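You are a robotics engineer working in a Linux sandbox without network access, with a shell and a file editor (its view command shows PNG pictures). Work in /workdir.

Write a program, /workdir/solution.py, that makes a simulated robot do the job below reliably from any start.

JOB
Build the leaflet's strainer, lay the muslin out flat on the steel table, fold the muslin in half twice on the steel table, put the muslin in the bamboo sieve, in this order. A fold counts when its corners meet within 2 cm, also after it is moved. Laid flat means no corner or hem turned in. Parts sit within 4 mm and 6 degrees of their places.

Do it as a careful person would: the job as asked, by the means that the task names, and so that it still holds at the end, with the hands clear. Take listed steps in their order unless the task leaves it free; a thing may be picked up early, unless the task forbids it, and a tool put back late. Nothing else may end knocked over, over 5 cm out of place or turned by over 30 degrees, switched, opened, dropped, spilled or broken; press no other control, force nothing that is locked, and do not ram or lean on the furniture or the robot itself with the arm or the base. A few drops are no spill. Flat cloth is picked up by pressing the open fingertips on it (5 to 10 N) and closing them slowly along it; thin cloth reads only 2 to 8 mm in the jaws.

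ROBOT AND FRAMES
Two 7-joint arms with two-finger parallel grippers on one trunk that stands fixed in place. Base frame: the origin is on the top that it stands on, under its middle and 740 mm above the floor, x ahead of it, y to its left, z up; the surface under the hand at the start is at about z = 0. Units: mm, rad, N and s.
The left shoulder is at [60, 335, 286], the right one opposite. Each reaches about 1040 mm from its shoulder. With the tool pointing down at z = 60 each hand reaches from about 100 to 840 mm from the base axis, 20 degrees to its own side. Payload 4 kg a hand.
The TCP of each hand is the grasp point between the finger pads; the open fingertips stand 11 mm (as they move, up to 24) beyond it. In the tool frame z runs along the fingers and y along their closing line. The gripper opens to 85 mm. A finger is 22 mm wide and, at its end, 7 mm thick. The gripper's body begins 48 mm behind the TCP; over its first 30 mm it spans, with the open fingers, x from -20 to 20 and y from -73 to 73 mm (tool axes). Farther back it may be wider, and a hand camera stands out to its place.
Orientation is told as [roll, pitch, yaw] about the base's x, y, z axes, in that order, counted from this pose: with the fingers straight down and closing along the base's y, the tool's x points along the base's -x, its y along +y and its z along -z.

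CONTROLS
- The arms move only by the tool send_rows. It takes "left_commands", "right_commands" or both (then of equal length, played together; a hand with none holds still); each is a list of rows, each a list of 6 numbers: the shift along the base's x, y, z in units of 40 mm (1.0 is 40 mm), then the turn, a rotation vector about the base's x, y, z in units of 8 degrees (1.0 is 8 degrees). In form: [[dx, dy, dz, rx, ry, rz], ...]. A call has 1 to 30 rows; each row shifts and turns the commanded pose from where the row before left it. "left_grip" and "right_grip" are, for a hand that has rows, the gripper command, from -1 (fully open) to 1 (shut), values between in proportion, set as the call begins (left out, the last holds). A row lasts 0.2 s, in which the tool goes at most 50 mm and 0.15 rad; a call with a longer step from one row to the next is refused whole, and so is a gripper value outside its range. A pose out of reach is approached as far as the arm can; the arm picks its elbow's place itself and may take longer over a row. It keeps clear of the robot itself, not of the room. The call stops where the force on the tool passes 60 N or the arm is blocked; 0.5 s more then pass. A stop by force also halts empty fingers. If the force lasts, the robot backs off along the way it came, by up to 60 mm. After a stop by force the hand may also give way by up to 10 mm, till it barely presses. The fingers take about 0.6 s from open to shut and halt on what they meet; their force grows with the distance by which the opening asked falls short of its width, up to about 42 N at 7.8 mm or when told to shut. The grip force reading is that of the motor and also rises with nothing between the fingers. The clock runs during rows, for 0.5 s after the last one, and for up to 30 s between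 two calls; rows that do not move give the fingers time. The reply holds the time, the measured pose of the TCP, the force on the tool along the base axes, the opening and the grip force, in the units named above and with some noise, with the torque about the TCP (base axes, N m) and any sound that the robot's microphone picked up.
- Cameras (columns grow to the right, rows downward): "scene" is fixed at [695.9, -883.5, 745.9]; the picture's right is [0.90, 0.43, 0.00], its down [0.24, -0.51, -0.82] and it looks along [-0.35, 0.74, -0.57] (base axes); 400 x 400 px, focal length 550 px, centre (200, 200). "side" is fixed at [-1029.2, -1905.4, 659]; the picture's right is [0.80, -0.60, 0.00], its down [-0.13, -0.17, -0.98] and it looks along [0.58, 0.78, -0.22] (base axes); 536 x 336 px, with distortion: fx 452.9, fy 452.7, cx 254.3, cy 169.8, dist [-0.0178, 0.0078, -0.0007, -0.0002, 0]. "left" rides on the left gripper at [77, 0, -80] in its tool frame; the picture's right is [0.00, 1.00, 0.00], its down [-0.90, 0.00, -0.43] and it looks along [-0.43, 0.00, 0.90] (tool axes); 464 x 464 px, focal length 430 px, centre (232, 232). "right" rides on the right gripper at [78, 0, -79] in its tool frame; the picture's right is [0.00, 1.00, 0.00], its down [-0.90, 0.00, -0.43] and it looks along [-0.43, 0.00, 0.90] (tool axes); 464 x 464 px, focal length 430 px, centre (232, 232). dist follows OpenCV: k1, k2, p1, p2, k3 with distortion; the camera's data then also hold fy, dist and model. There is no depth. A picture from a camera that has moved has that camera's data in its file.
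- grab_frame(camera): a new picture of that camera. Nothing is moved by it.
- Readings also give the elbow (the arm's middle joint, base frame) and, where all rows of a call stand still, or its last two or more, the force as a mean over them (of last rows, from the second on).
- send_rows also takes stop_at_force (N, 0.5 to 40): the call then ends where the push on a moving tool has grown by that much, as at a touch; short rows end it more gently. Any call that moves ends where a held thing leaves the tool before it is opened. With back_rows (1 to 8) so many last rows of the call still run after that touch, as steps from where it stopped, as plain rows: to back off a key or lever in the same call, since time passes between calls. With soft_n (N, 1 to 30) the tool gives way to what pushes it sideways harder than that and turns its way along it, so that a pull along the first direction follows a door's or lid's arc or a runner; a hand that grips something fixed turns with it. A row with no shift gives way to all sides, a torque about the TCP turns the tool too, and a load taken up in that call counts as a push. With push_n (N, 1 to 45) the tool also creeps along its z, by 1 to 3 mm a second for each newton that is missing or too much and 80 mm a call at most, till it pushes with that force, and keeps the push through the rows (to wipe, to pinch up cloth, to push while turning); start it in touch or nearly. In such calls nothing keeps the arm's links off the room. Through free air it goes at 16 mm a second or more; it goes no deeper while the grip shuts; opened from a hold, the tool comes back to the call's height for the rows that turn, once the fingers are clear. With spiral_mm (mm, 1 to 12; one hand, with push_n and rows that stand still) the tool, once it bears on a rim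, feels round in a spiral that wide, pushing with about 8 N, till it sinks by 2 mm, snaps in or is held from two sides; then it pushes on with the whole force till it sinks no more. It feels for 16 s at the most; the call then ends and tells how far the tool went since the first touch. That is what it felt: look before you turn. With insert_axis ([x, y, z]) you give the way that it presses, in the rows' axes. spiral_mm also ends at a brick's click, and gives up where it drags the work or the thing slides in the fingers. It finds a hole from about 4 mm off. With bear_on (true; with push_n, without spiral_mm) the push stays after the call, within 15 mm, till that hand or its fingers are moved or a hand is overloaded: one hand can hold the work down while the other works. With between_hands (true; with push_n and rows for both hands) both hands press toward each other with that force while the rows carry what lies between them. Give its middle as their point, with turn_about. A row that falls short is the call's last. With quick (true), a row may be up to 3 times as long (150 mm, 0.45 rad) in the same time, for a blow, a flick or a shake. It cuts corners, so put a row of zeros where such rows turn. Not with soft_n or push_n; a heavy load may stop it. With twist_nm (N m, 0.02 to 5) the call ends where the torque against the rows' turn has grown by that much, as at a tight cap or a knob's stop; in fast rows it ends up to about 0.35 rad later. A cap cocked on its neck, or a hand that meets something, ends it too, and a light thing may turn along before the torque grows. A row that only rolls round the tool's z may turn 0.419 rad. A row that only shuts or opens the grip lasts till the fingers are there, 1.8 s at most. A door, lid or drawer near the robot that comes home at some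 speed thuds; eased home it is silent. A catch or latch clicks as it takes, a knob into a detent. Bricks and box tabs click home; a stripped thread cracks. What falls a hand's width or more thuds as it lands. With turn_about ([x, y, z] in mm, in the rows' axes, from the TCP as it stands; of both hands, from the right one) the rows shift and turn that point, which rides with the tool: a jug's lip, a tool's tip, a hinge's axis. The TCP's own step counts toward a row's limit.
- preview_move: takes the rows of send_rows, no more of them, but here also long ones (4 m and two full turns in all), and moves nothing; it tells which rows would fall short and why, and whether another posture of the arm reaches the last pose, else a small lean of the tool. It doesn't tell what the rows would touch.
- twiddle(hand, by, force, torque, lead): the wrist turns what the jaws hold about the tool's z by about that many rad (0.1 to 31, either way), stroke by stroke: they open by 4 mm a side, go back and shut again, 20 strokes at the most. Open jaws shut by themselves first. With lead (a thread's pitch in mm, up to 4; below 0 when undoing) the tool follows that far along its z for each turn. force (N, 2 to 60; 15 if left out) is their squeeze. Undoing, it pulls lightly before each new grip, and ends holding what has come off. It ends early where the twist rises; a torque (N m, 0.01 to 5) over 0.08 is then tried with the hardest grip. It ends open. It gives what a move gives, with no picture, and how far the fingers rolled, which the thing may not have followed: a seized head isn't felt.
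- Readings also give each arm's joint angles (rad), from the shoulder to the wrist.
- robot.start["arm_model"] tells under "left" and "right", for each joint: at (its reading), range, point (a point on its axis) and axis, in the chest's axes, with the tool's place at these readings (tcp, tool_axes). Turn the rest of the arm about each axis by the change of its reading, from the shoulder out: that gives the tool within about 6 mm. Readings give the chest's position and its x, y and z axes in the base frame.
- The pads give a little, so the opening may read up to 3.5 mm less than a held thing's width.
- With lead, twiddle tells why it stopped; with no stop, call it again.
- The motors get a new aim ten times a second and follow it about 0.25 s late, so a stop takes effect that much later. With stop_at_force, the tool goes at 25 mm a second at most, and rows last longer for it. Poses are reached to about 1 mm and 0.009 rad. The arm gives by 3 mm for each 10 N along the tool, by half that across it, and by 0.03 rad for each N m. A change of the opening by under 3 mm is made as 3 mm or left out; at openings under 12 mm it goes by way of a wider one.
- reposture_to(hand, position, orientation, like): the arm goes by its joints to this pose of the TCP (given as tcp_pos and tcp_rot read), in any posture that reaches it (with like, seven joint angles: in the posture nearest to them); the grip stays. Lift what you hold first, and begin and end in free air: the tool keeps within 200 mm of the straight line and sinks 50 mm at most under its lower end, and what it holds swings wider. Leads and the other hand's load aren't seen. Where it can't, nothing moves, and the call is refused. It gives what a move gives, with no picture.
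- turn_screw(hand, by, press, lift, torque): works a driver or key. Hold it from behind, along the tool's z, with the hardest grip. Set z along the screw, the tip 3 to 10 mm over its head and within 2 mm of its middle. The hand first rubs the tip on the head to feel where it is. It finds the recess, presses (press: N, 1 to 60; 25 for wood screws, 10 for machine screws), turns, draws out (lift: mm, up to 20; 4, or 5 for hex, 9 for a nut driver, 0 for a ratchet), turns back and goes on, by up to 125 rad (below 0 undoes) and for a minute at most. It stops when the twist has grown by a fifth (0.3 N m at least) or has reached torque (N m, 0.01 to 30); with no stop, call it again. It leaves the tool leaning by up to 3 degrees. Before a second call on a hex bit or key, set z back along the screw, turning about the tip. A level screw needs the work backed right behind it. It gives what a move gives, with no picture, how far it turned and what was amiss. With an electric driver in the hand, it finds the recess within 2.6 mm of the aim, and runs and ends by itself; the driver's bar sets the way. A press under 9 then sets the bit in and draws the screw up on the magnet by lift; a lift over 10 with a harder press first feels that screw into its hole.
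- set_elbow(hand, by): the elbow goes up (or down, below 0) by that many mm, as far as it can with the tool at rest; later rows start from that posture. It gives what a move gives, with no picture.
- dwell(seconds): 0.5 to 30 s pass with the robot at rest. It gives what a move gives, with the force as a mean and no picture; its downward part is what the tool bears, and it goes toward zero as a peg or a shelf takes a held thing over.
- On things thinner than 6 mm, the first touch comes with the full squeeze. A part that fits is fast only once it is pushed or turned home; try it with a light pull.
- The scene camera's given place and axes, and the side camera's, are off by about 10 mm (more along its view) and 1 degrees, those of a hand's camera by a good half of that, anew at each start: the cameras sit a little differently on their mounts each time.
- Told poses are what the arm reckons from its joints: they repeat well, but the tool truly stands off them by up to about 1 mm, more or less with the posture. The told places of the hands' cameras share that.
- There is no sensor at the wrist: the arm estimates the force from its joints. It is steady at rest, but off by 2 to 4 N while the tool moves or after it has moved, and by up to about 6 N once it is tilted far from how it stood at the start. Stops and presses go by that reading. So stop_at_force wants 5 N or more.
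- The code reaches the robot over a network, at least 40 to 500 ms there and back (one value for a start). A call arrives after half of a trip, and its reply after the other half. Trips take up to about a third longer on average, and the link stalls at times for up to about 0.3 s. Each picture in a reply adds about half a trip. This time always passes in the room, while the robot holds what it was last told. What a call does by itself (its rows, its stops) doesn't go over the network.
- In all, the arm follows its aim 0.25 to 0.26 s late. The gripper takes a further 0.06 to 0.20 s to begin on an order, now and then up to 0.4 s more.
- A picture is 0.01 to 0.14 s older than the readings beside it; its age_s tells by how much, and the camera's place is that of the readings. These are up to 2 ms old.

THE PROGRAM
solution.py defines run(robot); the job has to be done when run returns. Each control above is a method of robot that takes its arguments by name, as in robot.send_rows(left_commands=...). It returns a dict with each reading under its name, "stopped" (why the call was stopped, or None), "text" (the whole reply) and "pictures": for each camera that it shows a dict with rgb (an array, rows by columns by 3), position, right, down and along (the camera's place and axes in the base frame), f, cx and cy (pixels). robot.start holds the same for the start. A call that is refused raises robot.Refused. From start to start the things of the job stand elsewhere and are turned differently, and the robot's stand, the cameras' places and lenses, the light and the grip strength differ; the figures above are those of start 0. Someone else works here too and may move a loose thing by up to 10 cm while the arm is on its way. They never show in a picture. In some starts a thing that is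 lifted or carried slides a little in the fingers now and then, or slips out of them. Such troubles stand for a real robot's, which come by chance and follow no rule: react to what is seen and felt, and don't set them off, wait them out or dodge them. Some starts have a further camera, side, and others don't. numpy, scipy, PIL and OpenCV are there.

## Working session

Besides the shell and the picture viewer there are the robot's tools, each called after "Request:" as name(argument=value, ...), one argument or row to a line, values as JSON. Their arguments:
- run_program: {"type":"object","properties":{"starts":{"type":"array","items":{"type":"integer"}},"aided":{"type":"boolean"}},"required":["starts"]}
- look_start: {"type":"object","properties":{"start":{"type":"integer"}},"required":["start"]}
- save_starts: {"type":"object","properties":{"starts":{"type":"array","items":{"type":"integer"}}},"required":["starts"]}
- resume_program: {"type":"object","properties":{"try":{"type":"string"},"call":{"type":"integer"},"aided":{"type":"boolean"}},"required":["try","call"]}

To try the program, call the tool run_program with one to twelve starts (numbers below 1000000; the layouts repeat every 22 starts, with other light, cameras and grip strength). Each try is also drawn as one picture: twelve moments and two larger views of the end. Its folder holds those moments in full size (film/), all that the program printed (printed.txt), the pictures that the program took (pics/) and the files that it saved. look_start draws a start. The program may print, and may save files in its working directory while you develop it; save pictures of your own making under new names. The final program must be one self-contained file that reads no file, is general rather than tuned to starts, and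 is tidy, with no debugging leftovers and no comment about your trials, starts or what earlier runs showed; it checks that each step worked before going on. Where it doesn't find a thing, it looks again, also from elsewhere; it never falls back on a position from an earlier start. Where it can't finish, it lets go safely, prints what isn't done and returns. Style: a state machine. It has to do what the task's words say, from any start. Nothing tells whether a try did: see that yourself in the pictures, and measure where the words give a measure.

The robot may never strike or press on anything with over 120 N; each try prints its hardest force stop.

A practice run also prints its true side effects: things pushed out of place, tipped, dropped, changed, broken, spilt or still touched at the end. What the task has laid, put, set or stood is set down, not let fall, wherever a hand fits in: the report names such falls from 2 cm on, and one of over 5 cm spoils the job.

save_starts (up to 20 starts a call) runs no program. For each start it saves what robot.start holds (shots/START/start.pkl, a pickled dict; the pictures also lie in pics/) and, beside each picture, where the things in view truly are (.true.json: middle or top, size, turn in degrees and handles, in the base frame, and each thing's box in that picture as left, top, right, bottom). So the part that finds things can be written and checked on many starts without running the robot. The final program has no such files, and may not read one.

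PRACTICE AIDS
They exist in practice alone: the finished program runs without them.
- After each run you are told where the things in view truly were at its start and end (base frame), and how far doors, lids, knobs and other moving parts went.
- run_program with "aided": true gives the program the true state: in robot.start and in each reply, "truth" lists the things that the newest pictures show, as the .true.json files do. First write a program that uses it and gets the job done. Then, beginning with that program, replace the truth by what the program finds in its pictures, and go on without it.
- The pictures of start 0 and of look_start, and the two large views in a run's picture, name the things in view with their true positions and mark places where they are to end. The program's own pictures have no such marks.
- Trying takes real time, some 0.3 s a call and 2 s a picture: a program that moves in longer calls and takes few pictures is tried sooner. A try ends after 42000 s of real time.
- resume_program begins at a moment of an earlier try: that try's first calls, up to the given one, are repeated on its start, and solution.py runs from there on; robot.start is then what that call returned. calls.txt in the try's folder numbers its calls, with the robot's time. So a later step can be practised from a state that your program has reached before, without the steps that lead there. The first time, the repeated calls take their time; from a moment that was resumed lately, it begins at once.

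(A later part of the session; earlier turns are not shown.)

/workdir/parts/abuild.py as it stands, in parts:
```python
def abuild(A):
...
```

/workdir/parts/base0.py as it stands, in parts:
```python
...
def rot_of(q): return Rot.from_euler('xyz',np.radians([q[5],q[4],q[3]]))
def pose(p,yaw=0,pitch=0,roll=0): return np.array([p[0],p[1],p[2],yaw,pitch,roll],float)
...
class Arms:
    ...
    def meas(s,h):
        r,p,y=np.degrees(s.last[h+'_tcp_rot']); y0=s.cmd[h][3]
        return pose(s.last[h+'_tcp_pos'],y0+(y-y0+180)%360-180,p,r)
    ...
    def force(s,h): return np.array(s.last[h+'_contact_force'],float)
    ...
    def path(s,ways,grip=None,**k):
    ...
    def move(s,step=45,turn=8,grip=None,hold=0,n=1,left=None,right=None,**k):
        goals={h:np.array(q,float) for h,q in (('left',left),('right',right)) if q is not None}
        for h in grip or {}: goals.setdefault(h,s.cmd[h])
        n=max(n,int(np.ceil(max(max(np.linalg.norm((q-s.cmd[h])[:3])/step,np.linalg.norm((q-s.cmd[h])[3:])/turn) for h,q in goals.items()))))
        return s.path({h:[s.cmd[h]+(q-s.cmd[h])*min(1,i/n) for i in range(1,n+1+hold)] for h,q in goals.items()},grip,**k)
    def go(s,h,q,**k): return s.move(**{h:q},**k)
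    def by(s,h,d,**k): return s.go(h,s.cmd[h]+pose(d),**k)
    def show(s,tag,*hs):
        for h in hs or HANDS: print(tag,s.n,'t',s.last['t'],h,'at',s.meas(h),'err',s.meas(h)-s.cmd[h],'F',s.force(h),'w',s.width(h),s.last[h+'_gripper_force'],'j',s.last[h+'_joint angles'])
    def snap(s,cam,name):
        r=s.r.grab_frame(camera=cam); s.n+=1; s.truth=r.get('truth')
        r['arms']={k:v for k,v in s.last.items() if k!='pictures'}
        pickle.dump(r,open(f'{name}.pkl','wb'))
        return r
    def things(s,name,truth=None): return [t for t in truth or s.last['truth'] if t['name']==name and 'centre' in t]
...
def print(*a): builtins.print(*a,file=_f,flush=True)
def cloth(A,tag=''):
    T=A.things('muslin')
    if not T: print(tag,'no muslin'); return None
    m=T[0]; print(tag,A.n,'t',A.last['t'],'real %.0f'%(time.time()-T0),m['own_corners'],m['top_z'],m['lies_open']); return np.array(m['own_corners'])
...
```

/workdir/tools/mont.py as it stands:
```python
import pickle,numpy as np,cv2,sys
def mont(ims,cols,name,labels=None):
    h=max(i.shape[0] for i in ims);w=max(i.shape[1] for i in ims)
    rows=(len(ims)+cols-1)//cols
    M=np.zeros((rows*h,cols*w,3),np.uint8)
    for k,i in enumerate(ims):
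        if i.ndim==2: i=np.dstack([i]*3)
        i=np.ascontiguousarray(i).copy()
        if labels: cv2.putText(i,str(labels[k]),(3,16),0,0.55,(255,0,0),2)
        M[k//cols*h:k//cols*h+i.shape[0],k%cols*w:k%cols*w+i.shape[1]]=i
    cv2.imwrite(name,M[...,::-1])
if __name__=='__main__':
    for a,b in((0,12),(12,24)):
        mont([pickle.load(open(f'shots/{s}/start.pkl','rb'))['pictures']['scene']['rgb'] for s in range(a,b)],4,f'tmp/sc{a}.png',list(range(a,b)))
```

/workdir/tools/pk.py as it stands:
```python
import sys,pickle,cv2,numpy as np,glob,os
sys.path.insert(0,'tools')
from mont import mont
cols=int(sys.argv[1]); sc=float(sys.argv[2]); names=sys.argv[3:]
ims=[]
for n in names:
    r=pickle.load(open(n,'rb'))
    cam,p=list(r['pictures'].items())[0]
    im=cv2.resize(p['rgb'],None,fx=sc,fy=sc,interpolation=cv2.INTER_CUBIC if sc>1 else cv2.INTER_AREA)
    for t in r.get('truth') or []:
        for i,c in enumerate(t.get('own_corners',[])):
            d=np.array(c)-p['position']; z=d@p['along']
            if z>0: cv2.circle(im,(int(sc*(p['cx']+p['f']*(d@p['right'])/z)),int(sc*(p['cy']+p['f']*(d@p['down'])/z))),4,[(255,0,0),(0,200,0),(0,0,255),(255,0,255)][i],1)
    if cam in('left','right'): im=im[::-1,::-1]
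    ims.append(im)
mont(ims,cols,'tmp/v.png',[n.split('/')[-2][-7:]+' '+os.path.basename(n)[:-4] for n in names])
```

```bash
cd /workdir; d=$(ls -td runs/*|head -1); echo $d; sed 's/ j \[.*//' $d/log.txt | cut -c1-250; python3 tools/pk.py 4 0.9 $d/p*.pkl
```

```text
runs/006_start0
 0 t 144.1 real 125 [[385.0, -82.0, 1.0], [323.0, -18.0, 2.0], [193.0, -106.0, 1.0], [182.0, -171.0, 1.0]] 55.0 0.24
   ! 2 ['right hand out of reach, approached as far as the arm can: row 2 (row 2: joint 4 at its end (1 is at the shoulder); short by 30.0 mm and 0.0 rad)']
   ! 3 ['right hand out of reach, approached as far as the arm can: row 6 (row 6: joint 4 at its end (1 is at the shoulder); short by 4.0 mm and 0.0 rad)']
touch 3 t 151.2 right at [ 195.  -156.7   47.9  -45.3   -0.1   -0.8] err [ 2.6  3.5 35.9 -0.3 -0.1 -0.8] F [-1.   0.1  0.3] w 40.4 0.1
push 4 t 152.7 right at [ 195.2 -156.8   45.4  -45.3   -0.2   -0.8] err [ 2.8  3.4 33.4 -0.3 -0.2 -0.8] F [-1.  -0.2  2.4] w 40.4 0.0
close 6 t 154.9 right at [ 195.2 -156.9   44.5  -45.3   -0.1   -0.8] err [ 2.8  3.3 32.5 -0.3 -0.1 -0.8] F [ 0.8 -1.1  2.6] w 20.4 0.0
close 7 t 156.6 right at [ 195.7 -155.3   43.3  -45.3   -0.2   -0.8] err [ 3.3  4.9 31.3 -0.3 -0.2 -0.8] F [ 0.6 -1.5  2.2] w 0.0 30.7
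 9 t 158.2 real 147 [[385.0, -82.0, 1.0], [323.0, -18.0, 2.0], [193.0, -106.0, 1.0], [183.0, -172.0, 1.0]] 51.0 0.24
   ! 13 ["stopped in row 5 (left hand): the force on the tool changed by as much as was asked; the commanded pose now lies on the row's line, as far along as the tool got"]
   stopped stopped in row 5 (left hand): the force on the tool changed by as much as was asked; the commanded pose now lies on the row's line, as far along as the tool got
touch 13 t 167.3 left at [370.2 -81.7  24.1  89.7   0.1  -0.1] err [0. 0. 0. 0. 0. 0.] F [-2.5  2.3  1.5] w 40.4 0.2
push 14 t 168.8 left at [370.5 -82.3  23.8  89.7   0.2  -0.1] err [ 0.3 -0.6 -0.3  0.1  0.1  0. ] F [-1.4  0.4  5.4] w 40.4 0.8
close 16 t 171.0 left at [370.2 -83.3  25.4  89.6   0.3   0.1] err [ 0.  -1.6  1.3 -0.1  0.2  0.2] F [-2.4 -0.4  6.5] w 20.0 0.4
close 17 t 177.1 left at [370.5 -83.3  25.5  89.7   0.1  -0.5] err [ 0.3 -1.6  1.4  0.   0.  -0.4] F [-1.9 -0.8  5.9] w 2.3 15.5
 19 t 179.4 real 210 [[371.0, -79.0, 11.0], [344.0, -14.0, 2.0], [196.0, -105.0, 1.0], [187.0, -172.0, 1.0]] 51.0 0.25
up 21 t 183.6 left at [420.8 -30.7 336.4  90.2   0.    0.1] err [ 0.8 -0.7 -3.6  0.2  0.   0.1] F [-0.8  0.7 -1.9] w 2.3 14.6
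up 21 t 183.6 right at [192.  -26.  371.9 -45.3  -0.1  -0.9] err [ 2.   4.  31.9 -0.3 -0.1 -0.9] F [ 0.2 -3.4 -0.7] w 0.0 30.2
 21 t 183.6 real 230 [[421.0, -28.0, 311.0], [459.0, -15.0, 46.0], [341.0, -71.0, 1.0], [464.0, -51.0, 53.0]] 329.0 0.14
stretch 25 t 186.7 left at [425.6 -30.9 336.6  90.1  -0.1   0.1] err [ 0.6 -0.9 -3.4  0.1 -0.1  0.1] F [-1.9  0.9  1.1] w 2.3 15.3
stretch 25 t 186.7 right at [187.8 -25.  371.8 -45.3  -0.2  -0.8] err [ 2.8  5.  31.8 -0.3 -0.2 -0.8] F [ 1.8 -0.9 -0.2] w 0.0 30.3
 25 t 186.7 real 246 [[426.0, -28.0, 311.0], [458.0, -20.0, 45.0], [340.0, -71.0, 1.0], [466.0, -60.0, 54.0]] 329.0 0.14
stretch 26 t 188.2 left at [430.2 -30.8 336.7  90.2  -0.1   0.1] err [ 0.2 -0.8 -3.3  0.2 -0.1  0.1] F [-2.2  0.5  0.6] w 2.3 15.2
stretch 26 t 188.2 right at [182.4 -26.  371.6 -45.3  -0.1  -0.8] err [ 2.4  4.  31.6 -0.3 -0.1 -0.8] F [ 0.6 -1.4 -0.1] w 0.0 30.6
 26 t 188.2 real 252 [[431.0, -28.0, 311.0], [462.0, -19.0, 45.0], [340.0, -71.0, 1.0], [470.0, -58.0, 54.0]] 329.0 0.14
stretch 27 t 189.6 left at [435.5 -30.  336.7  90.2  -0.1   0.1] err [ 0.5  0.  -3.3  0.2 -0.1  0.1] F [-1.2  2.2 -0.5] w 2.3 14.8
stretch 27 t 189.6 right at [177.2 -25.4 371.4 -45.3  -0.2  -0.8] err [ 2.2  4.6 31.4 -0.3 -0.2 -0.8] F [ 2.4 -1.4  0.5] w 0.0 30.1
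 27 t 189.6 real 259 [[436.0, -27.0, 311.0], [468.0, -20.0, 45.0], [343.0, -71.0, 1.0], [475.0, -60.0, 54.0]] 329.0 0.14
stretch 28 t 191.1 left at [440.7 -30.5 335.8  90.2  -0.1   0.1] err [ 0.7 -0.5 -4.2  0.2 -0.1  0.1] F [-1.1  0.8  0. ] w 2.3 15.0
stretch 28 t 191.1 right at [172.4 -25.7 371.3 -45.3  -0.2  -0.8] err [ 2.4  4.3 31.3 -0.3 -0.2 -0.8] F [ 0.5 -0.6  1.1] w 0.0 30.8
 28 t 191.1 real 265 [[441.0, -28.0, 311.0], [472.0, -21.0, 45.0], [346.0, -70.0, 1.0], [479.0, -60.0, 53.0]] 328.0 0.14
stretch 29 t 192.6 left at [445.6 -30.4 336.6  90.2  -0.1   0.1] err [ 0.6 -0.4 -3.4  0.2 -0.1  0.1] F [-1.5 -0.6  0.1] w 2.3 14.5
stretch 29 t 192.6 right at [167.5 -25.9 371.3 -45.3  -0.2  -0.8] err [ 2.5  4.1 31.3 -0.3 -0.2 -0.8] F [ 1.5 -1.5 -0.3] w 0.0 29.7
 29 t 192.6 real 271 [[446.0, -28.0, 311.0], [477.0, -21.0, 45.0], [350.0, -69.0, 1.0], [483.0, -61.0, 54.0]] 329.0 0.14
stretch 30 t 194.1 left at [450.2 -30.5 336.4  90.2  -0.1   0.1] err [ 0.2 -0.5 -3.6  0.2 -0.1  0.1] F [-3.1 -0.5  0.1] w 2.3 15.0
stretch 30 t 194.1 right at [162.6 -26.3 371.4 -45.3  -0.2  -0.8] err [ 2.6  3.7 31.4 -0.3 -0.2 -0.8] F [ 0.7 -1.3  0.5] w 0.0 30.1
 30 t 194.1 real 277 [[451.0, -27.0, 311.0], [482.0, -21.0, 45.0], [352.0, -68.0, 1.0], [487.0, -61.0, 53.0]] 329.0 0.14
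   ! 34 ["right hand out of reach, approached as far as the arm can: row 23 (row 23: the arm would meet the robot's body; short by 16.0 mm and 0.0 rad)"]
laid 34 t 202.3 left at [450.4 224.1  49.2  90.1   0.    0.2] err [  0.4 -15.9   9.2   0.1   0.    0.2] F [-2.  -0.8  0.4] w 2.3 15.5
laid 34 t 202.3 right at [162.  216.   94.7 -45.2  -0.2  -0.9] err [  2.  -24.   54.7  -0.2  -0.2  -0.9] F [-0.5 -1.6  2.5] w 0.0 30.2
 34 t 202.3 real 311 [[451.0, 227.0, 23.0], [452.0, -3.0, 5.0], [344.0, -26.0, 1.0], [479.0, -14.0, 7.0]] 41.0 0.32
 36 t 204.3 real 318 [[469.0, 256.0, 5.0], [452.0, -4.0, 5.0], [344.0, -26.0, 1.0], [479.0, -14.0, 7.0]] 26.0 0.33
   ! 37 ['right hand out of reach, approached as far as the arm can: row 1 (row 1: the arm would meet the other arm; short by 11.0 mm and 0.0 rad)']
 37 t 205.5 real 319 [[469.0, 256.0, 5.0], [452.0, -4.0, 5.0], [344.0, -26.0, 1.0], [479.0, -14.0, 7.0]] 26.0 0.33
 38 t 208.7 real 321 [[469.0, 256.0, 5.0], [452.0, -4.0, 5.0], [344.0, -26.0, 1.0], [479.0, -14.0, 7.0]] 26.0 0.33
```

View /workdir/tmp/v.png

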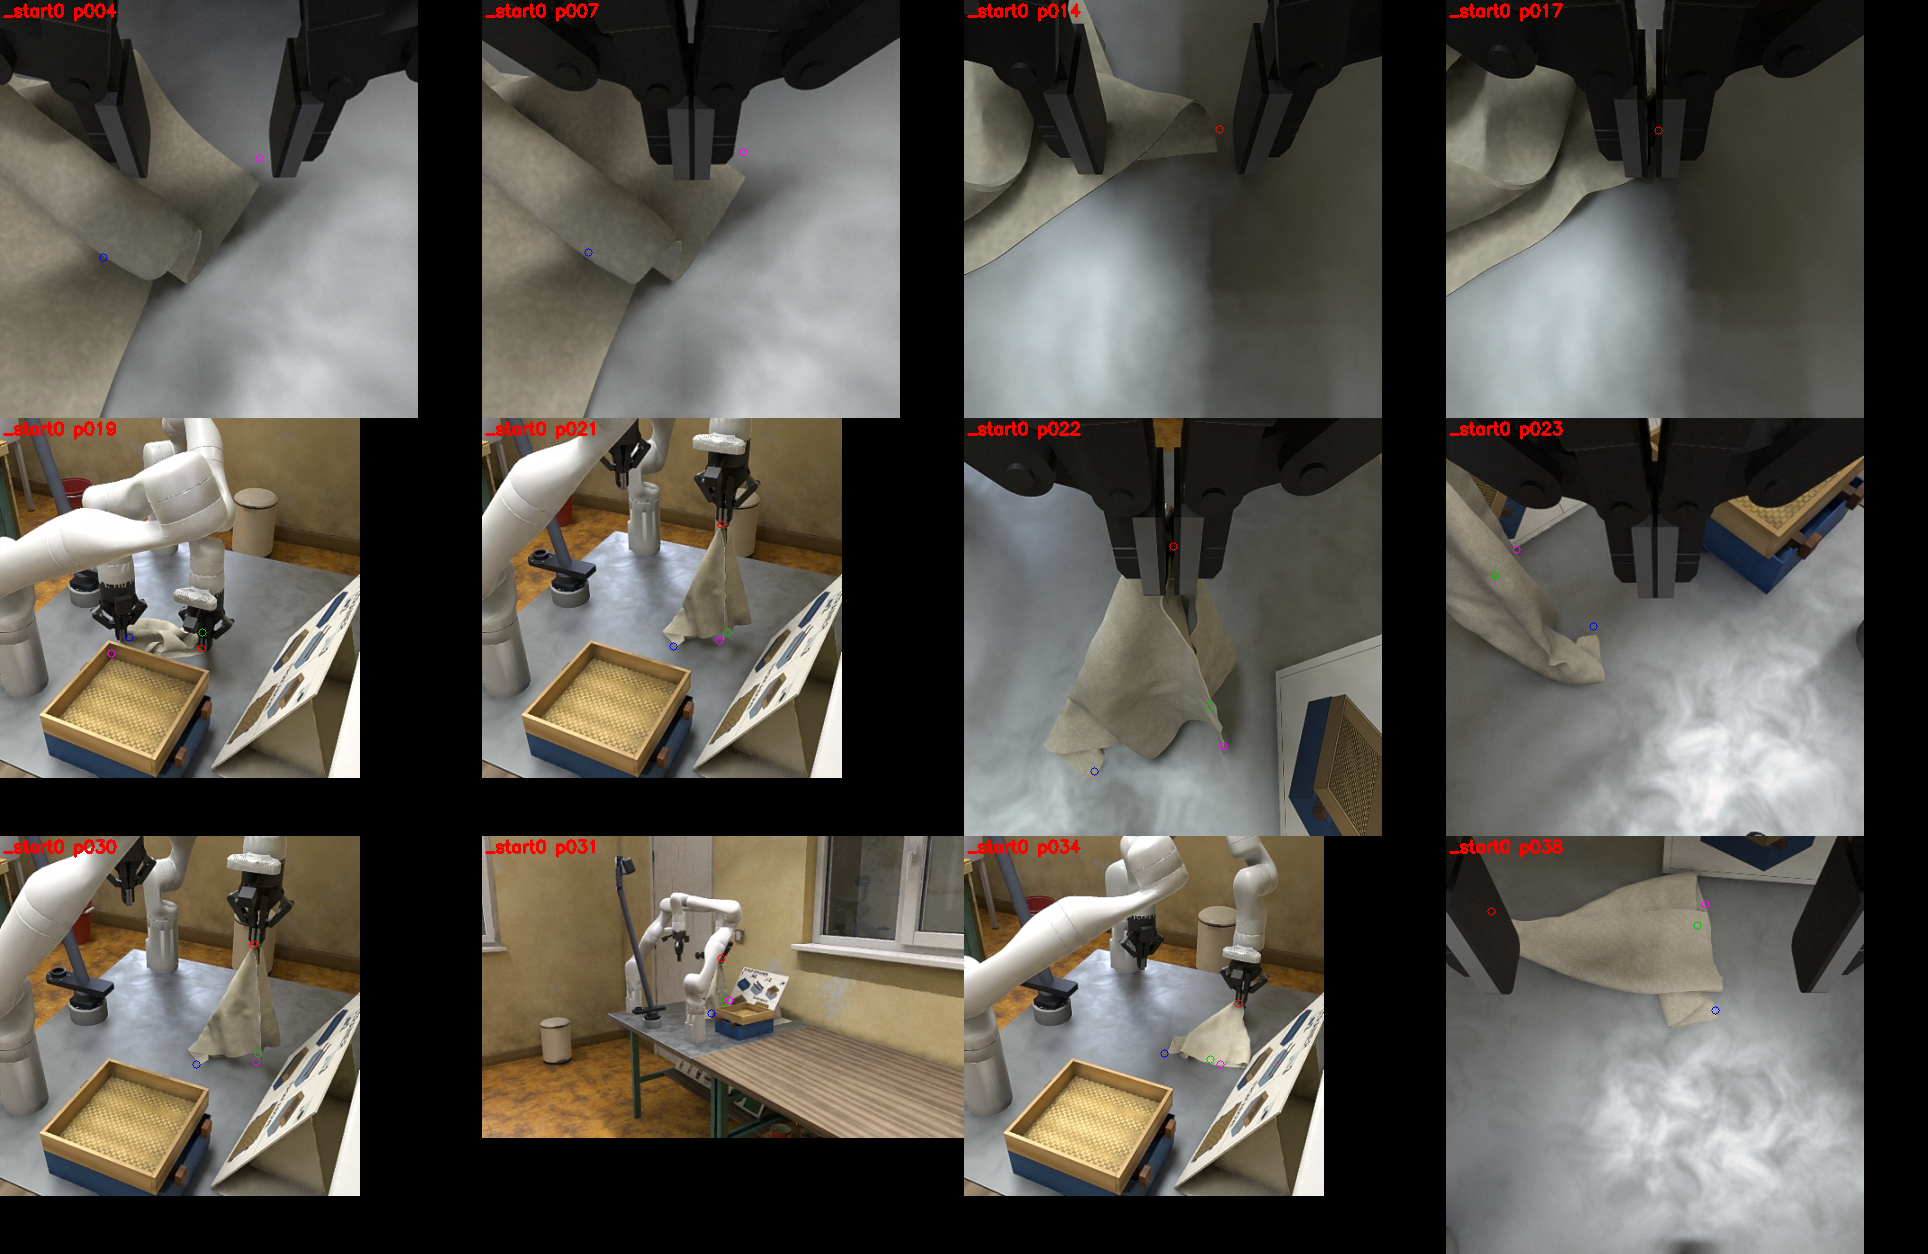

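```bash
cd /workdir; cat > parts/cl0.py <<'E'
SH={'left':np.array([60,335,286.]),'right':np.array([60,-335,286.])}
def reach(h,q): return np.linalg.norm(q[:3]+rot_of(q).apply([0,0,310])-SH[h])
def lean(h,p,yaw,pref=0,roll=0):
    for a in sorted(range(-40,41,2),key=lambda a:abs(a-pref)):
        q=pose(p,yaw,a,roll)
        if 262<reach(h,q)<720: return q
    return pose(p,yaw,pref,roll)
def snaps(A,tag,*cams):
    for c in cams: A.snap(c,f'p{A.n:03d}_{tag}')
def pinch(A,h,p,yaw,w=40,pref=0,steps=(0,),push=6):
    q=lean(h,(p[0],p[1],32),yaw,pref)
    A.go(h,q+pose((0,0,60)),grip={h:w})
    A.go(h,q)
    A.by(h,(0,0,-20),step=3,stop_at_force=5); A.show('touch',h)
    A.by(h,(0,0,0),n=2,push_n=push)
    for s in steps:
        A.move(grip={h:s},n=2,push_n=push); A.show('close',h)
    A.cmd[h]=A.meas(h)
    A.by(h,(0,0,8)); A.show('lift',h)
def both(A,d,**k): return A.move(left=A.cmd['left']+pose(d),right=A.cmd['right']+pose(d),**k)
def top(A,tag,c):
    A.move(left=pose((330,450,300),90),right=pose((c[0],c[1],400),0,20),grip={'right':85});snaps(A,tag,'right');A.by('right',(0,0,0));return cloth(A,tag)
def arc(A,ends,H,n=24):
    ways={}
    for h,e in ends.items():
        s=A.cmd[h].copy(); ways[h]=[]
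        for i in range(1,n+1):
            u=(1-np.cos(np.pi*i/n))/2
            ways[h].append(s+(e-s)*u+pose((0,0,H*(1-abs(2*u-1)**1.3))))
    return A.path(ways)
def U(v): v=np.array(v,float)[:2]; return v/np.linalg.norm(v)
E
cat parts/base0.py parts/abuild.py parts/cl0.py > solution.py; cat >> solution.py <<'E'
def run(robot):
    A=Arms(robot)
    P=A.things('blue syrup pan')[0]['centre']; Lf=A.things('strainer leaflet')[0]['centre']
    abuild(A); A.by('right',(0,0,0))
    C=cloth(A); m=np.array(A.things('muslin')[0]['centre'])
    yc=max(0,P[1]+320); xf=min(450,Lf[0]-97-35)
    v=U(m-C[3]); pinch(A,'right',C[3][:2]+v*15,np.degrees(np.arctan2(v[1],v[0]))-90);cloth(A)
    A.go('left',pose((400,150,200),90,0))
    v=U(m-C[0]); pinch(A,'left',C[0][:2]+v*15,np.degrees(np.arctan2(v[1],v[0]))%360-90);cloth(A)
    both(A,(0,0,100),step=25)
    A.move(left=pose((300,yc+115,360),45),right=pose((300,yc-115,360),-45),step=25,hold=3);A.show('up');cloth(A)
    snaps(A,'up','scene')
    for i in range(10):
        A.move(left=A.cmd['left']+pose((0,4,0)),right=A.cmd['right']-pose((0,4,0)),hold=2);A.show('stretch');cloth(A)
        if A.force('right')[1]-A.force('left')[1]>12: break
    snaps(A,'taut','scene')
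    A.move(left=A.cmd['left']-pose((0,4,0)),right=A.cmd['right']+pose((0,4,0)))
    both(A,(xf-300-300,0,0),step=20)
    both(A,(0,0,-40),step=20);cloth(A)
    both(A,(285,0,-285),step=20);A.show('laid');cloth(A)
    snaps(A,'laid','scene')
    A.move(grip={'left':40,'right':40});cloth(A)
    both(A,(0,0,100));cloth(A)
    top(A,'flat',(xf-150,yc))
    print('calls',A.n)
E
```

```text
(no output)
```

Request:
run_program(
  starts=[8,11,16,21],
  aided=true,
)

```text
start 8: the program ran to its end; ended at 157 s after 83 calls; force stops 0; side effects: none; picture: runs/007_start8/film.png
truly, at the start (base frame, mm): sieve batten middle [455.0, 307.0, 13.0], turned -90.0 degrees; sieve batten middle [605.0, 271.0, 13.0], turned -72.0 degrees; bamboo sieve middle [269.0, 246.0, 21.0], turned 28.0 degrees; muslin middle [327.0, -68.0, 15.0], its own corners [[445.0, -82.0, 1.0], [393.0, -8.0, 1.0], [276.0, -82.0, 4.0], [253.0, -160.0, 1.0]], 24% lying open; steel table top [320.0, -4.0, 0.0], turned 90.0 degrees; bamboo sieve top [269.0, 246.0, 4.0], turned -152.0 degrees; strainer leaflet middle [608.0, -121.0, 133.0], turned -95.0 degrees; light switch rocker middle [734.0, 200.0, 453.0], turned to 7.0 degrees (shut -7.0, open 7.0); blue syrup pan middle [340.0, -320.0, 38.0], turned 0.0 degrees
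truly, at the end (base frame, mm): sieve batten middle [340.0, -375.0, 79.0], turned 0.0 degrees; sieve batten middle [341.0, -265.0, 79.0], turned 0.0 degrees; bamboo sieve middle [339.0, -319.0, 104.0], turned 90.0 degrees; muslin middle [362.0, -26.0, 8.0], its own corners [[439.0, 128.0, 6.0], [211.0, 7.0, 8.0], [263.0, -104.0, 5.0], [413.0, -131.0, 1.0]], 57% lying open; steel table top [320.0, -4.0, 0.0], turned 90.0 degrees; bamboo sieve top [339.0, -319.0, 87.0], turned -180.0 degrees
truly, parts that move: light switch rocker turns from -7 (shut) to 7 (open) degrees: 7 at the start, 7 to 7 on the way, 7 at the end

start 11: the program ran to its end; ended at 147 s after 69 calls; force stops 0; side effects: none; picture: runs/007_start11/film.png
truly, at the start (base frame, mm): sieve batten middle [460.0, 290.0, 13.0], turned -88.0 degrees; sieve batten middle [575.0, 210.0, 13.0], turned -91.0 degrees; bamboo sieve middle [311.0, 260.0, 21.0], turned 3.0 degrees; muslin middle [349.0, 15.0, 15.0], its own corners [[467.0, -4.0, 4.0], [419.0, 71.0, 1.0], [286.0, -18.0, 1.0], [314.0, -83.0, 3.0]], 24% lying open; steel table top [320.0, -4.0, 0.0], turned 90.0 degrees; bamboo sieve top [311.0, 260.0, 4.0], turned -177.0 degrees; strainer leaflet middle [605.0, -160.0, 133.0], turned -92.0 degrees; blue syrup pan middle [340.0, -320.0, 38.0], turned 0.0 degrees; light switch rocker middle [735.0, 200.0, 453.0], turned to 7.0 degrees (shut -7.0, open 7.0)
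truly, at the end (base frame, mm): sieve batten middle [341.0, -375.0, 79.0], turned 0.0 degrees; sieve batten middle [340.0, -265.0, 79.0], turned 0.0 degrees; bamboo sieve middle [340.0, -317.0, 104.0], turned 1.0 degrees; muslin middle [318.0, -21.0, 10.0], its own corners [[440.0, 98.0, 1.0], [173.0, 43.0, 8.0], [279.0, -82.0, 1.0], [468.0, -111.0, 8.0]], 54% lying open; steel table top [320.0, -4.0, 0.0], turned 90.0 degrees; bamboo sieve top [340.0, -317.0, 87.0], turned -179.0 degrees
truly, parts that move: light switch rocker turns from -7 (shut) to 7 (open) degrees: 7 at the start, 7 to 7 on the way, 7 at the end

start 16: the program ran to its end; ended at 158 s after 86 calls; force stops 0; side effects: none; picture: runs/007_start16/film.png
truly, at the start (base frame, mm): sieve batten middle [442.0, 219.0, 13.0], turned -84.0 degrees; sieve batten middle [590.0, 238.0, 13.0], turned -44.0 degrees; bamboo sieve middle [245.0, 278.0, 21.0], turned 6.0 degrees; muslin middle [298.0, -41.0, 14.0], its own corners [[413.0, -60.0, 3.0], [362.0, 12.0, 2.0], [226.0, -43.0, 1.0], [212.0, -122.0, 1.0]], 23% lying open; steel table top [320.0, -4.0, 0.0], turned 90.0 degrees; bamboo sieve top [245.0, 278.0, 4.0], turned -174.0 degrees; strainer leaflet middle [613.0, -194.0, 133.0], turned -93.0 degrees; light switch rocker middle [734.0, 200.0, 453.0], turned to 7.0 degrees (shut -7.0, open 7.0); blue syrup pan middle [340.0, -320.0, 38.0], turned 0.0 degrees
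truly, at the end (base frame, mm): sieve batten middle [340.0, -375.0, 79.0], turned 0.0 degrees; sieve batten middle [341.0, -265.0, 79.0], turned 0.0 degrees; bamboo sieve middle [338.0, -321.0, 104.0], turned 0.0 degrees; muslin middle [295.0, -163.0, 12.0], its own corners [[237.0, -203.0, 1.0], [191.0, -106.0, 10.0], [253.0, -57.0, 1.0], [382.0, -154.0, 25.0]], 31% lying open; steel table top [320.0, -4.0, 0.0], turned 90.0 degrees; bamboo sieve top [338.0, -321.0, 87.0], turned -180.0 degrees
truly, parts that move: light switch rocker turns from -7 (shut) to 7 (open) degrees: 7 at the start, 7 to 7 on the way, 7 at the end

start 21: the program ran to its end; ended at 151 s after 86 calls; force stops 0; side effects: none; picture: runs/007_start21/film.png
truly, at the start (base frame, mm): sieve batten middle [617.0, 275.0, 13.0], turned -107.0 degrees; sieve batten middle [465.0, 232.0, 13.0], turned -97.0 degrees; bamboo sieve middle [263.0, 221.0, 21.0], turned 10.0 degrees; muslin middle [279.0, -47.0, 15.0], its own corners [[398.0, -53.0, 1.0], [326.0, 3.0, 2.0], [189.0, -74.0, 1.0], [226.0, -156.0, 1.0]], 25% lying open; steel table top [320.0, -4.0, 0.0], turned 90.0 degrees; bamboo sieve top [263.0, 221.0, 4.0], turned -170.0 degrees; light switch rocker middle [735.0, 200.0, 453.0], turned to 7.0 degrees (shut -7.0, open 7.0); strainer leaflet middle [619.0, -98.0, 133.0], turned -88.0 degrees; blue syrup pan middle [340.0, -320.0, 38.0], turned 0.0 degrees
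truly, at the end (base frame, mm): sieve batten middle [341.0, -265.0, 79.0], turned 0.0 degrees; sieve batten middle [340.0, -375.0, 79.0], turned 0.0 degrees; bamboo sieve middle [339.0, -319.0, 104.0], turned 0.0 degrees; muslin middle [250.0, 156.0, 11.0], its own corners [[452.0, 165.0, 5.0], [202.0, 153.0, 2.0], [254.0, 119.0, 1.0], [193.0, 113.0, 13.0]], 25% lying open; steel table top [320.0, -4.0, 0.0], turned 90.0 degrees; bamboo sieve top [339.0, -319.0, 87.0], turned -180.0 degrees
truly, parts that move: light switch rocker turns from -7 (shut) to 7 (open) degrees: 7 at the start, 7 to 7 on the way, 7 at the end
```

```bash
cd /workdir; sed -n '/^calls/,$p' runs/007_start8/log.txt | grep -v stopped| sed 's/ j \[.*//' | cut -c1-200; python3 tools/pk.py 4 0.9 runs/007*/p*.pkl
```

```text
calls 49
 50 t 103.1 real 106 [[445.0, -82.0, 1.0], [393.0, -8.0, 1.0], [276.0, -82.0, 4.0], [253.0, -160.0, 1.0]] 66.0 0.24
touch 53 t 108.1 right at [ 262.6 -147.8   25.   -38.7    0.    -0.3] err [0. 0. 0. 0. 0. 0.] F [-1.5 -1.2  1.5] w 40.5 0.3
close 55 t 110.8 right at [ 262.9 -146.5   26.2  -39.1   -0.1    0.2] err [ 0.3  1.3  1.2 -0.4 -0.1  0.5] F [-0.6 -0.7  4.5] w 2.3 22.7
lift 56 t 112.0 right at [ 262.  -148.    31.1  -39.1    0.2   -0.3] err [-0.9 -1.5 -3.1  0.1  0.3 -0.5] F [-0.6  1.  -0.3] w 2.3 23.2
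 56 t 112.0 real 145 [[445.0, -85.0, 1.0], [393.0, -8.0, 1.0], [273.0, -86.0, 3.0], [250.0, -153.0, 1.0]] 56.0 0.25
touch 60 t 121.0 left at [428.1 -80.1  24.6  83.6   0.   -0.1] err [0. 0. 0. 0. 0. 0.] F [-1.3 -1.8  1. ] w 40.7 0.4
close 62 t 123.8 left at [427.6 -80.9  26.   83.6   0.1  -0.1] err [-0.5 -0.8  1.4  0.   0.1  0. ] F [-1.3 -1.3  4.7] w 7.6 23.0
lift 63 t 124.9 left at [427.6 -80.5  30.8  83.6   0.   -0.1] err [ 0.   0.4 -3.2  0.  -0.1  0. ] F [ 0.4 -0.8 -0.4] w 7.6 22.7
 63 t 124.9 real 222 [[430.0, -85.0, 5.0], [410.0, -9.0, 1.0], [276.0, -85.0, 2.0], [251.0, -153.0, 1.0]] 57.0 0.26
up 65 t 131.4 left at [299.9 115.7 355.2  44.9   0.1   0. ] err [-0.1  0.7 -4.8 -0.1  0.1  0. ] F [ 0.2 -0.5 -1.1] w 7.6 22.5
up 65 t 131.4 right at [ 299.4 -116.9  356.8  -44.8    0.5   -0.4] err [-0.6 -1.9 -3.2  0.2  0.5 -0.4] F [-3.3 -0.5 -1. ] w 2.3 22.8
 65 t 131.4 real 258 [[299.0, 111.0, 330.0], [308.0, 51.0, 47.0], [316.0, -142.0, 169.0], [290.0, -117.0, 321.0]] 345.0 0.14
stretch 67 t 133.1 left at [300.1 119.7 355.3  44.9   0.1   0. ] err [ 0.1  0.7 -4.7 -0.1  0.1  0. ] F [ 0.2 -1.8 -1. ] w 7.6 22.9
stretch 67 t 133.1 right at [ 299.2 -120.5  356.8  -44.8    0.5   -0.4] err [-0.8 -1.5 -3.2  0.2  0.5 -0.4] F [-2.4  1.  -0.5] w 2.3 22.9
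 67 t 133.1 real 267 [[299.0, 115.0, 330.0], [302.0, 46.0, 50.0], [314.0, -133.0, 167.0], [290.0, -121.0, 321.0]] 345.0 0.15
stretch 68 t 134.5 left at [300.7 123.1 355.1  44.9   0.1   0. ] err [ 0.7  0.1 -4.9 -0.1  0.1  0. ] F [-0.2 -1.6 -0.9] w 7.6 22.7
stretch 68 t 134.5 right at [ 299.4 -125.   356.7  -44.8    0.5   -0.4] err [-0.6 -2.  -3.3  0.2  0.5 -0.4] F [-2.  -1.3  0.4] w 2.3 22.8
 68 t 134.5 real 275 [[299.0, 118.0, 330.0], [296.0, 36.0, 54.0], [306.0, -130.0, 166.0], [290.0, -125.0, 321.0]] 345.0 0.15
stretch 69 t 135.9 left at [300.7 127.  355.   44.9   0.1   0. ] err [ 0.7  0.  -5.  -0.1  0.1  0. ] F [ 0.2 -1.3 -0.9] w 7.6 22.6
stretch 69 t 135.9 right at [ 299.1 -129.1  356.8  -44.8    0.5   -0.4] err [-0.9 -2.1 -3.2  0.2  0.5 -0.4] F [-0.4 -1.5 -2.4] w 2.3 23.0
 69 t 135.9 real 283 [[299.0, 122.0, 330.0], [296.0, 23.0, 61.0], [298.0, -125.0, 169.0], [290.0, -129.0, 322.0]] 345.0 0.15
stretch 70 t 137.2 left at [300.6 131.3 355.7  44.9   0.1  -0.1] err [ 0.6  0.3 -4.3 -0.1  0.1 -0.1] F [ 0.3 -1.2 -0.9] w 7.6 22.6
stretch 70 t 137.2 right at [ 299.1 -133.2  356.7  -44.8    0.5   -0.4] err [-0.9 -2.2 -3.3  0.2  0.5 -0.4] F [ 0.7 -0.3 -0.7] w 2.3 23.2
 70 t 137.2 real 290 [[299.0, 127.0, 331.0], [298.0, 12.0, 70.0], [285.0, -118.0, 171.0], [290.0, -133.0, 321.0]] 348.0 0.14
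stretch 71 t 138.7 left at [300.3 135.4 355.9  45.    0.2  -0.2] err [ 0.3  0.4 -4.1 -0.   0.2 -0.2] F [ 0.7 -3.3 -1.1] w 7.6 22.7
stretch 71 t 138.7 right at [ 298.9 -136.5  356.9  -44.8    0.6   -0.3] err [-1.1 -1.5 -3.1  0.2  0.6 -0.3] F [ 0.7  1.4 -0.2] w 2.3 22.8
 71 t 138.7 real 299 [[299.0, 130.0, 331.0], [289.0, 16.0, 79.0], [279.0, -105.0, 175.0], [290.0, -136.0, 321.0]] 350.0 0.14
stretch 72 t 140.0 left at [299.9 137.7 356.1  44.9   0.3  -0.4] err [-0.1 -1.3 -3.9 -0.1  0.3 -0.4] F [ 0.3 -7.   0.2] w 7.6 23.1
stretch 72 t 140.0 right at [ 299.5 -138.5  357.5  -45.1    0.5    0. ] err [-0.5  0.5 -2.5 -0.1  0.5  0. ] F [0.6 6.7 0.4] w 2.3 22.7
 72 t 140.0 real 310 [[299.0, 132.0, 331.0], [286.0, 12.0, 83.0], [273.0, -103.0, 177.0], [290.0, -138.0, 322.0]] 351.0 0.15
 76 t 144.9 real 345 [[149.0, 131.0, 291.0], [145.0, 16.0, 40.0], [124.0, -103.0, 135.0], [139.0, -136.0, 281.0]] 310.0 0.14
laid 77 t 149.9 left at [435.6 135.3  30.1  45.    0.2  -0.1] err [ 0.6  0.3 -4.9 -0.   0.2 -0.1] F [-0.9 -3.5  1. ] w 7.6 22.4
laid 77 t 149.9 right at [ 434.9 -136.4   31.6  -45.1    0.4   -0.3] err [-0.1 -1.4 -3.4 -0.1  0.4 -0.3] F [-0.6  3.4 -0.3] w 2.3 23.3
 77 t 149.9 real 376 [[435.0, 130.0, 5.0], [211.0, 7.0, 8.0], [261.0, -104.0, 4.0], [422.0, -140.0, 1.0]] 34.0 0.55
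 79 t 151.6 real 384 [[439.0, 128.0, 6.0], [211.0, 7.0, 8.0], [263.0, -104.0, 5.0], [413.0, -131.0, 1.0]] 33.0 0.57
 80 t 153.1 real 387 [[439.0, 128.0, 6.0], [211.0, 7.0, 8.0], [263.0, -104.0, 5.0], [413.0, -131.0, 1.0]] 33.0 0.57
flat 83 t 157.0 real 390 [[439.0, 128.0, 6.0], [211.0, 7.0, 8.0], [263.0, -104.0, 5.0], [413.0, -131.0, 1.0]] 33.0 0.57
calls 83
```

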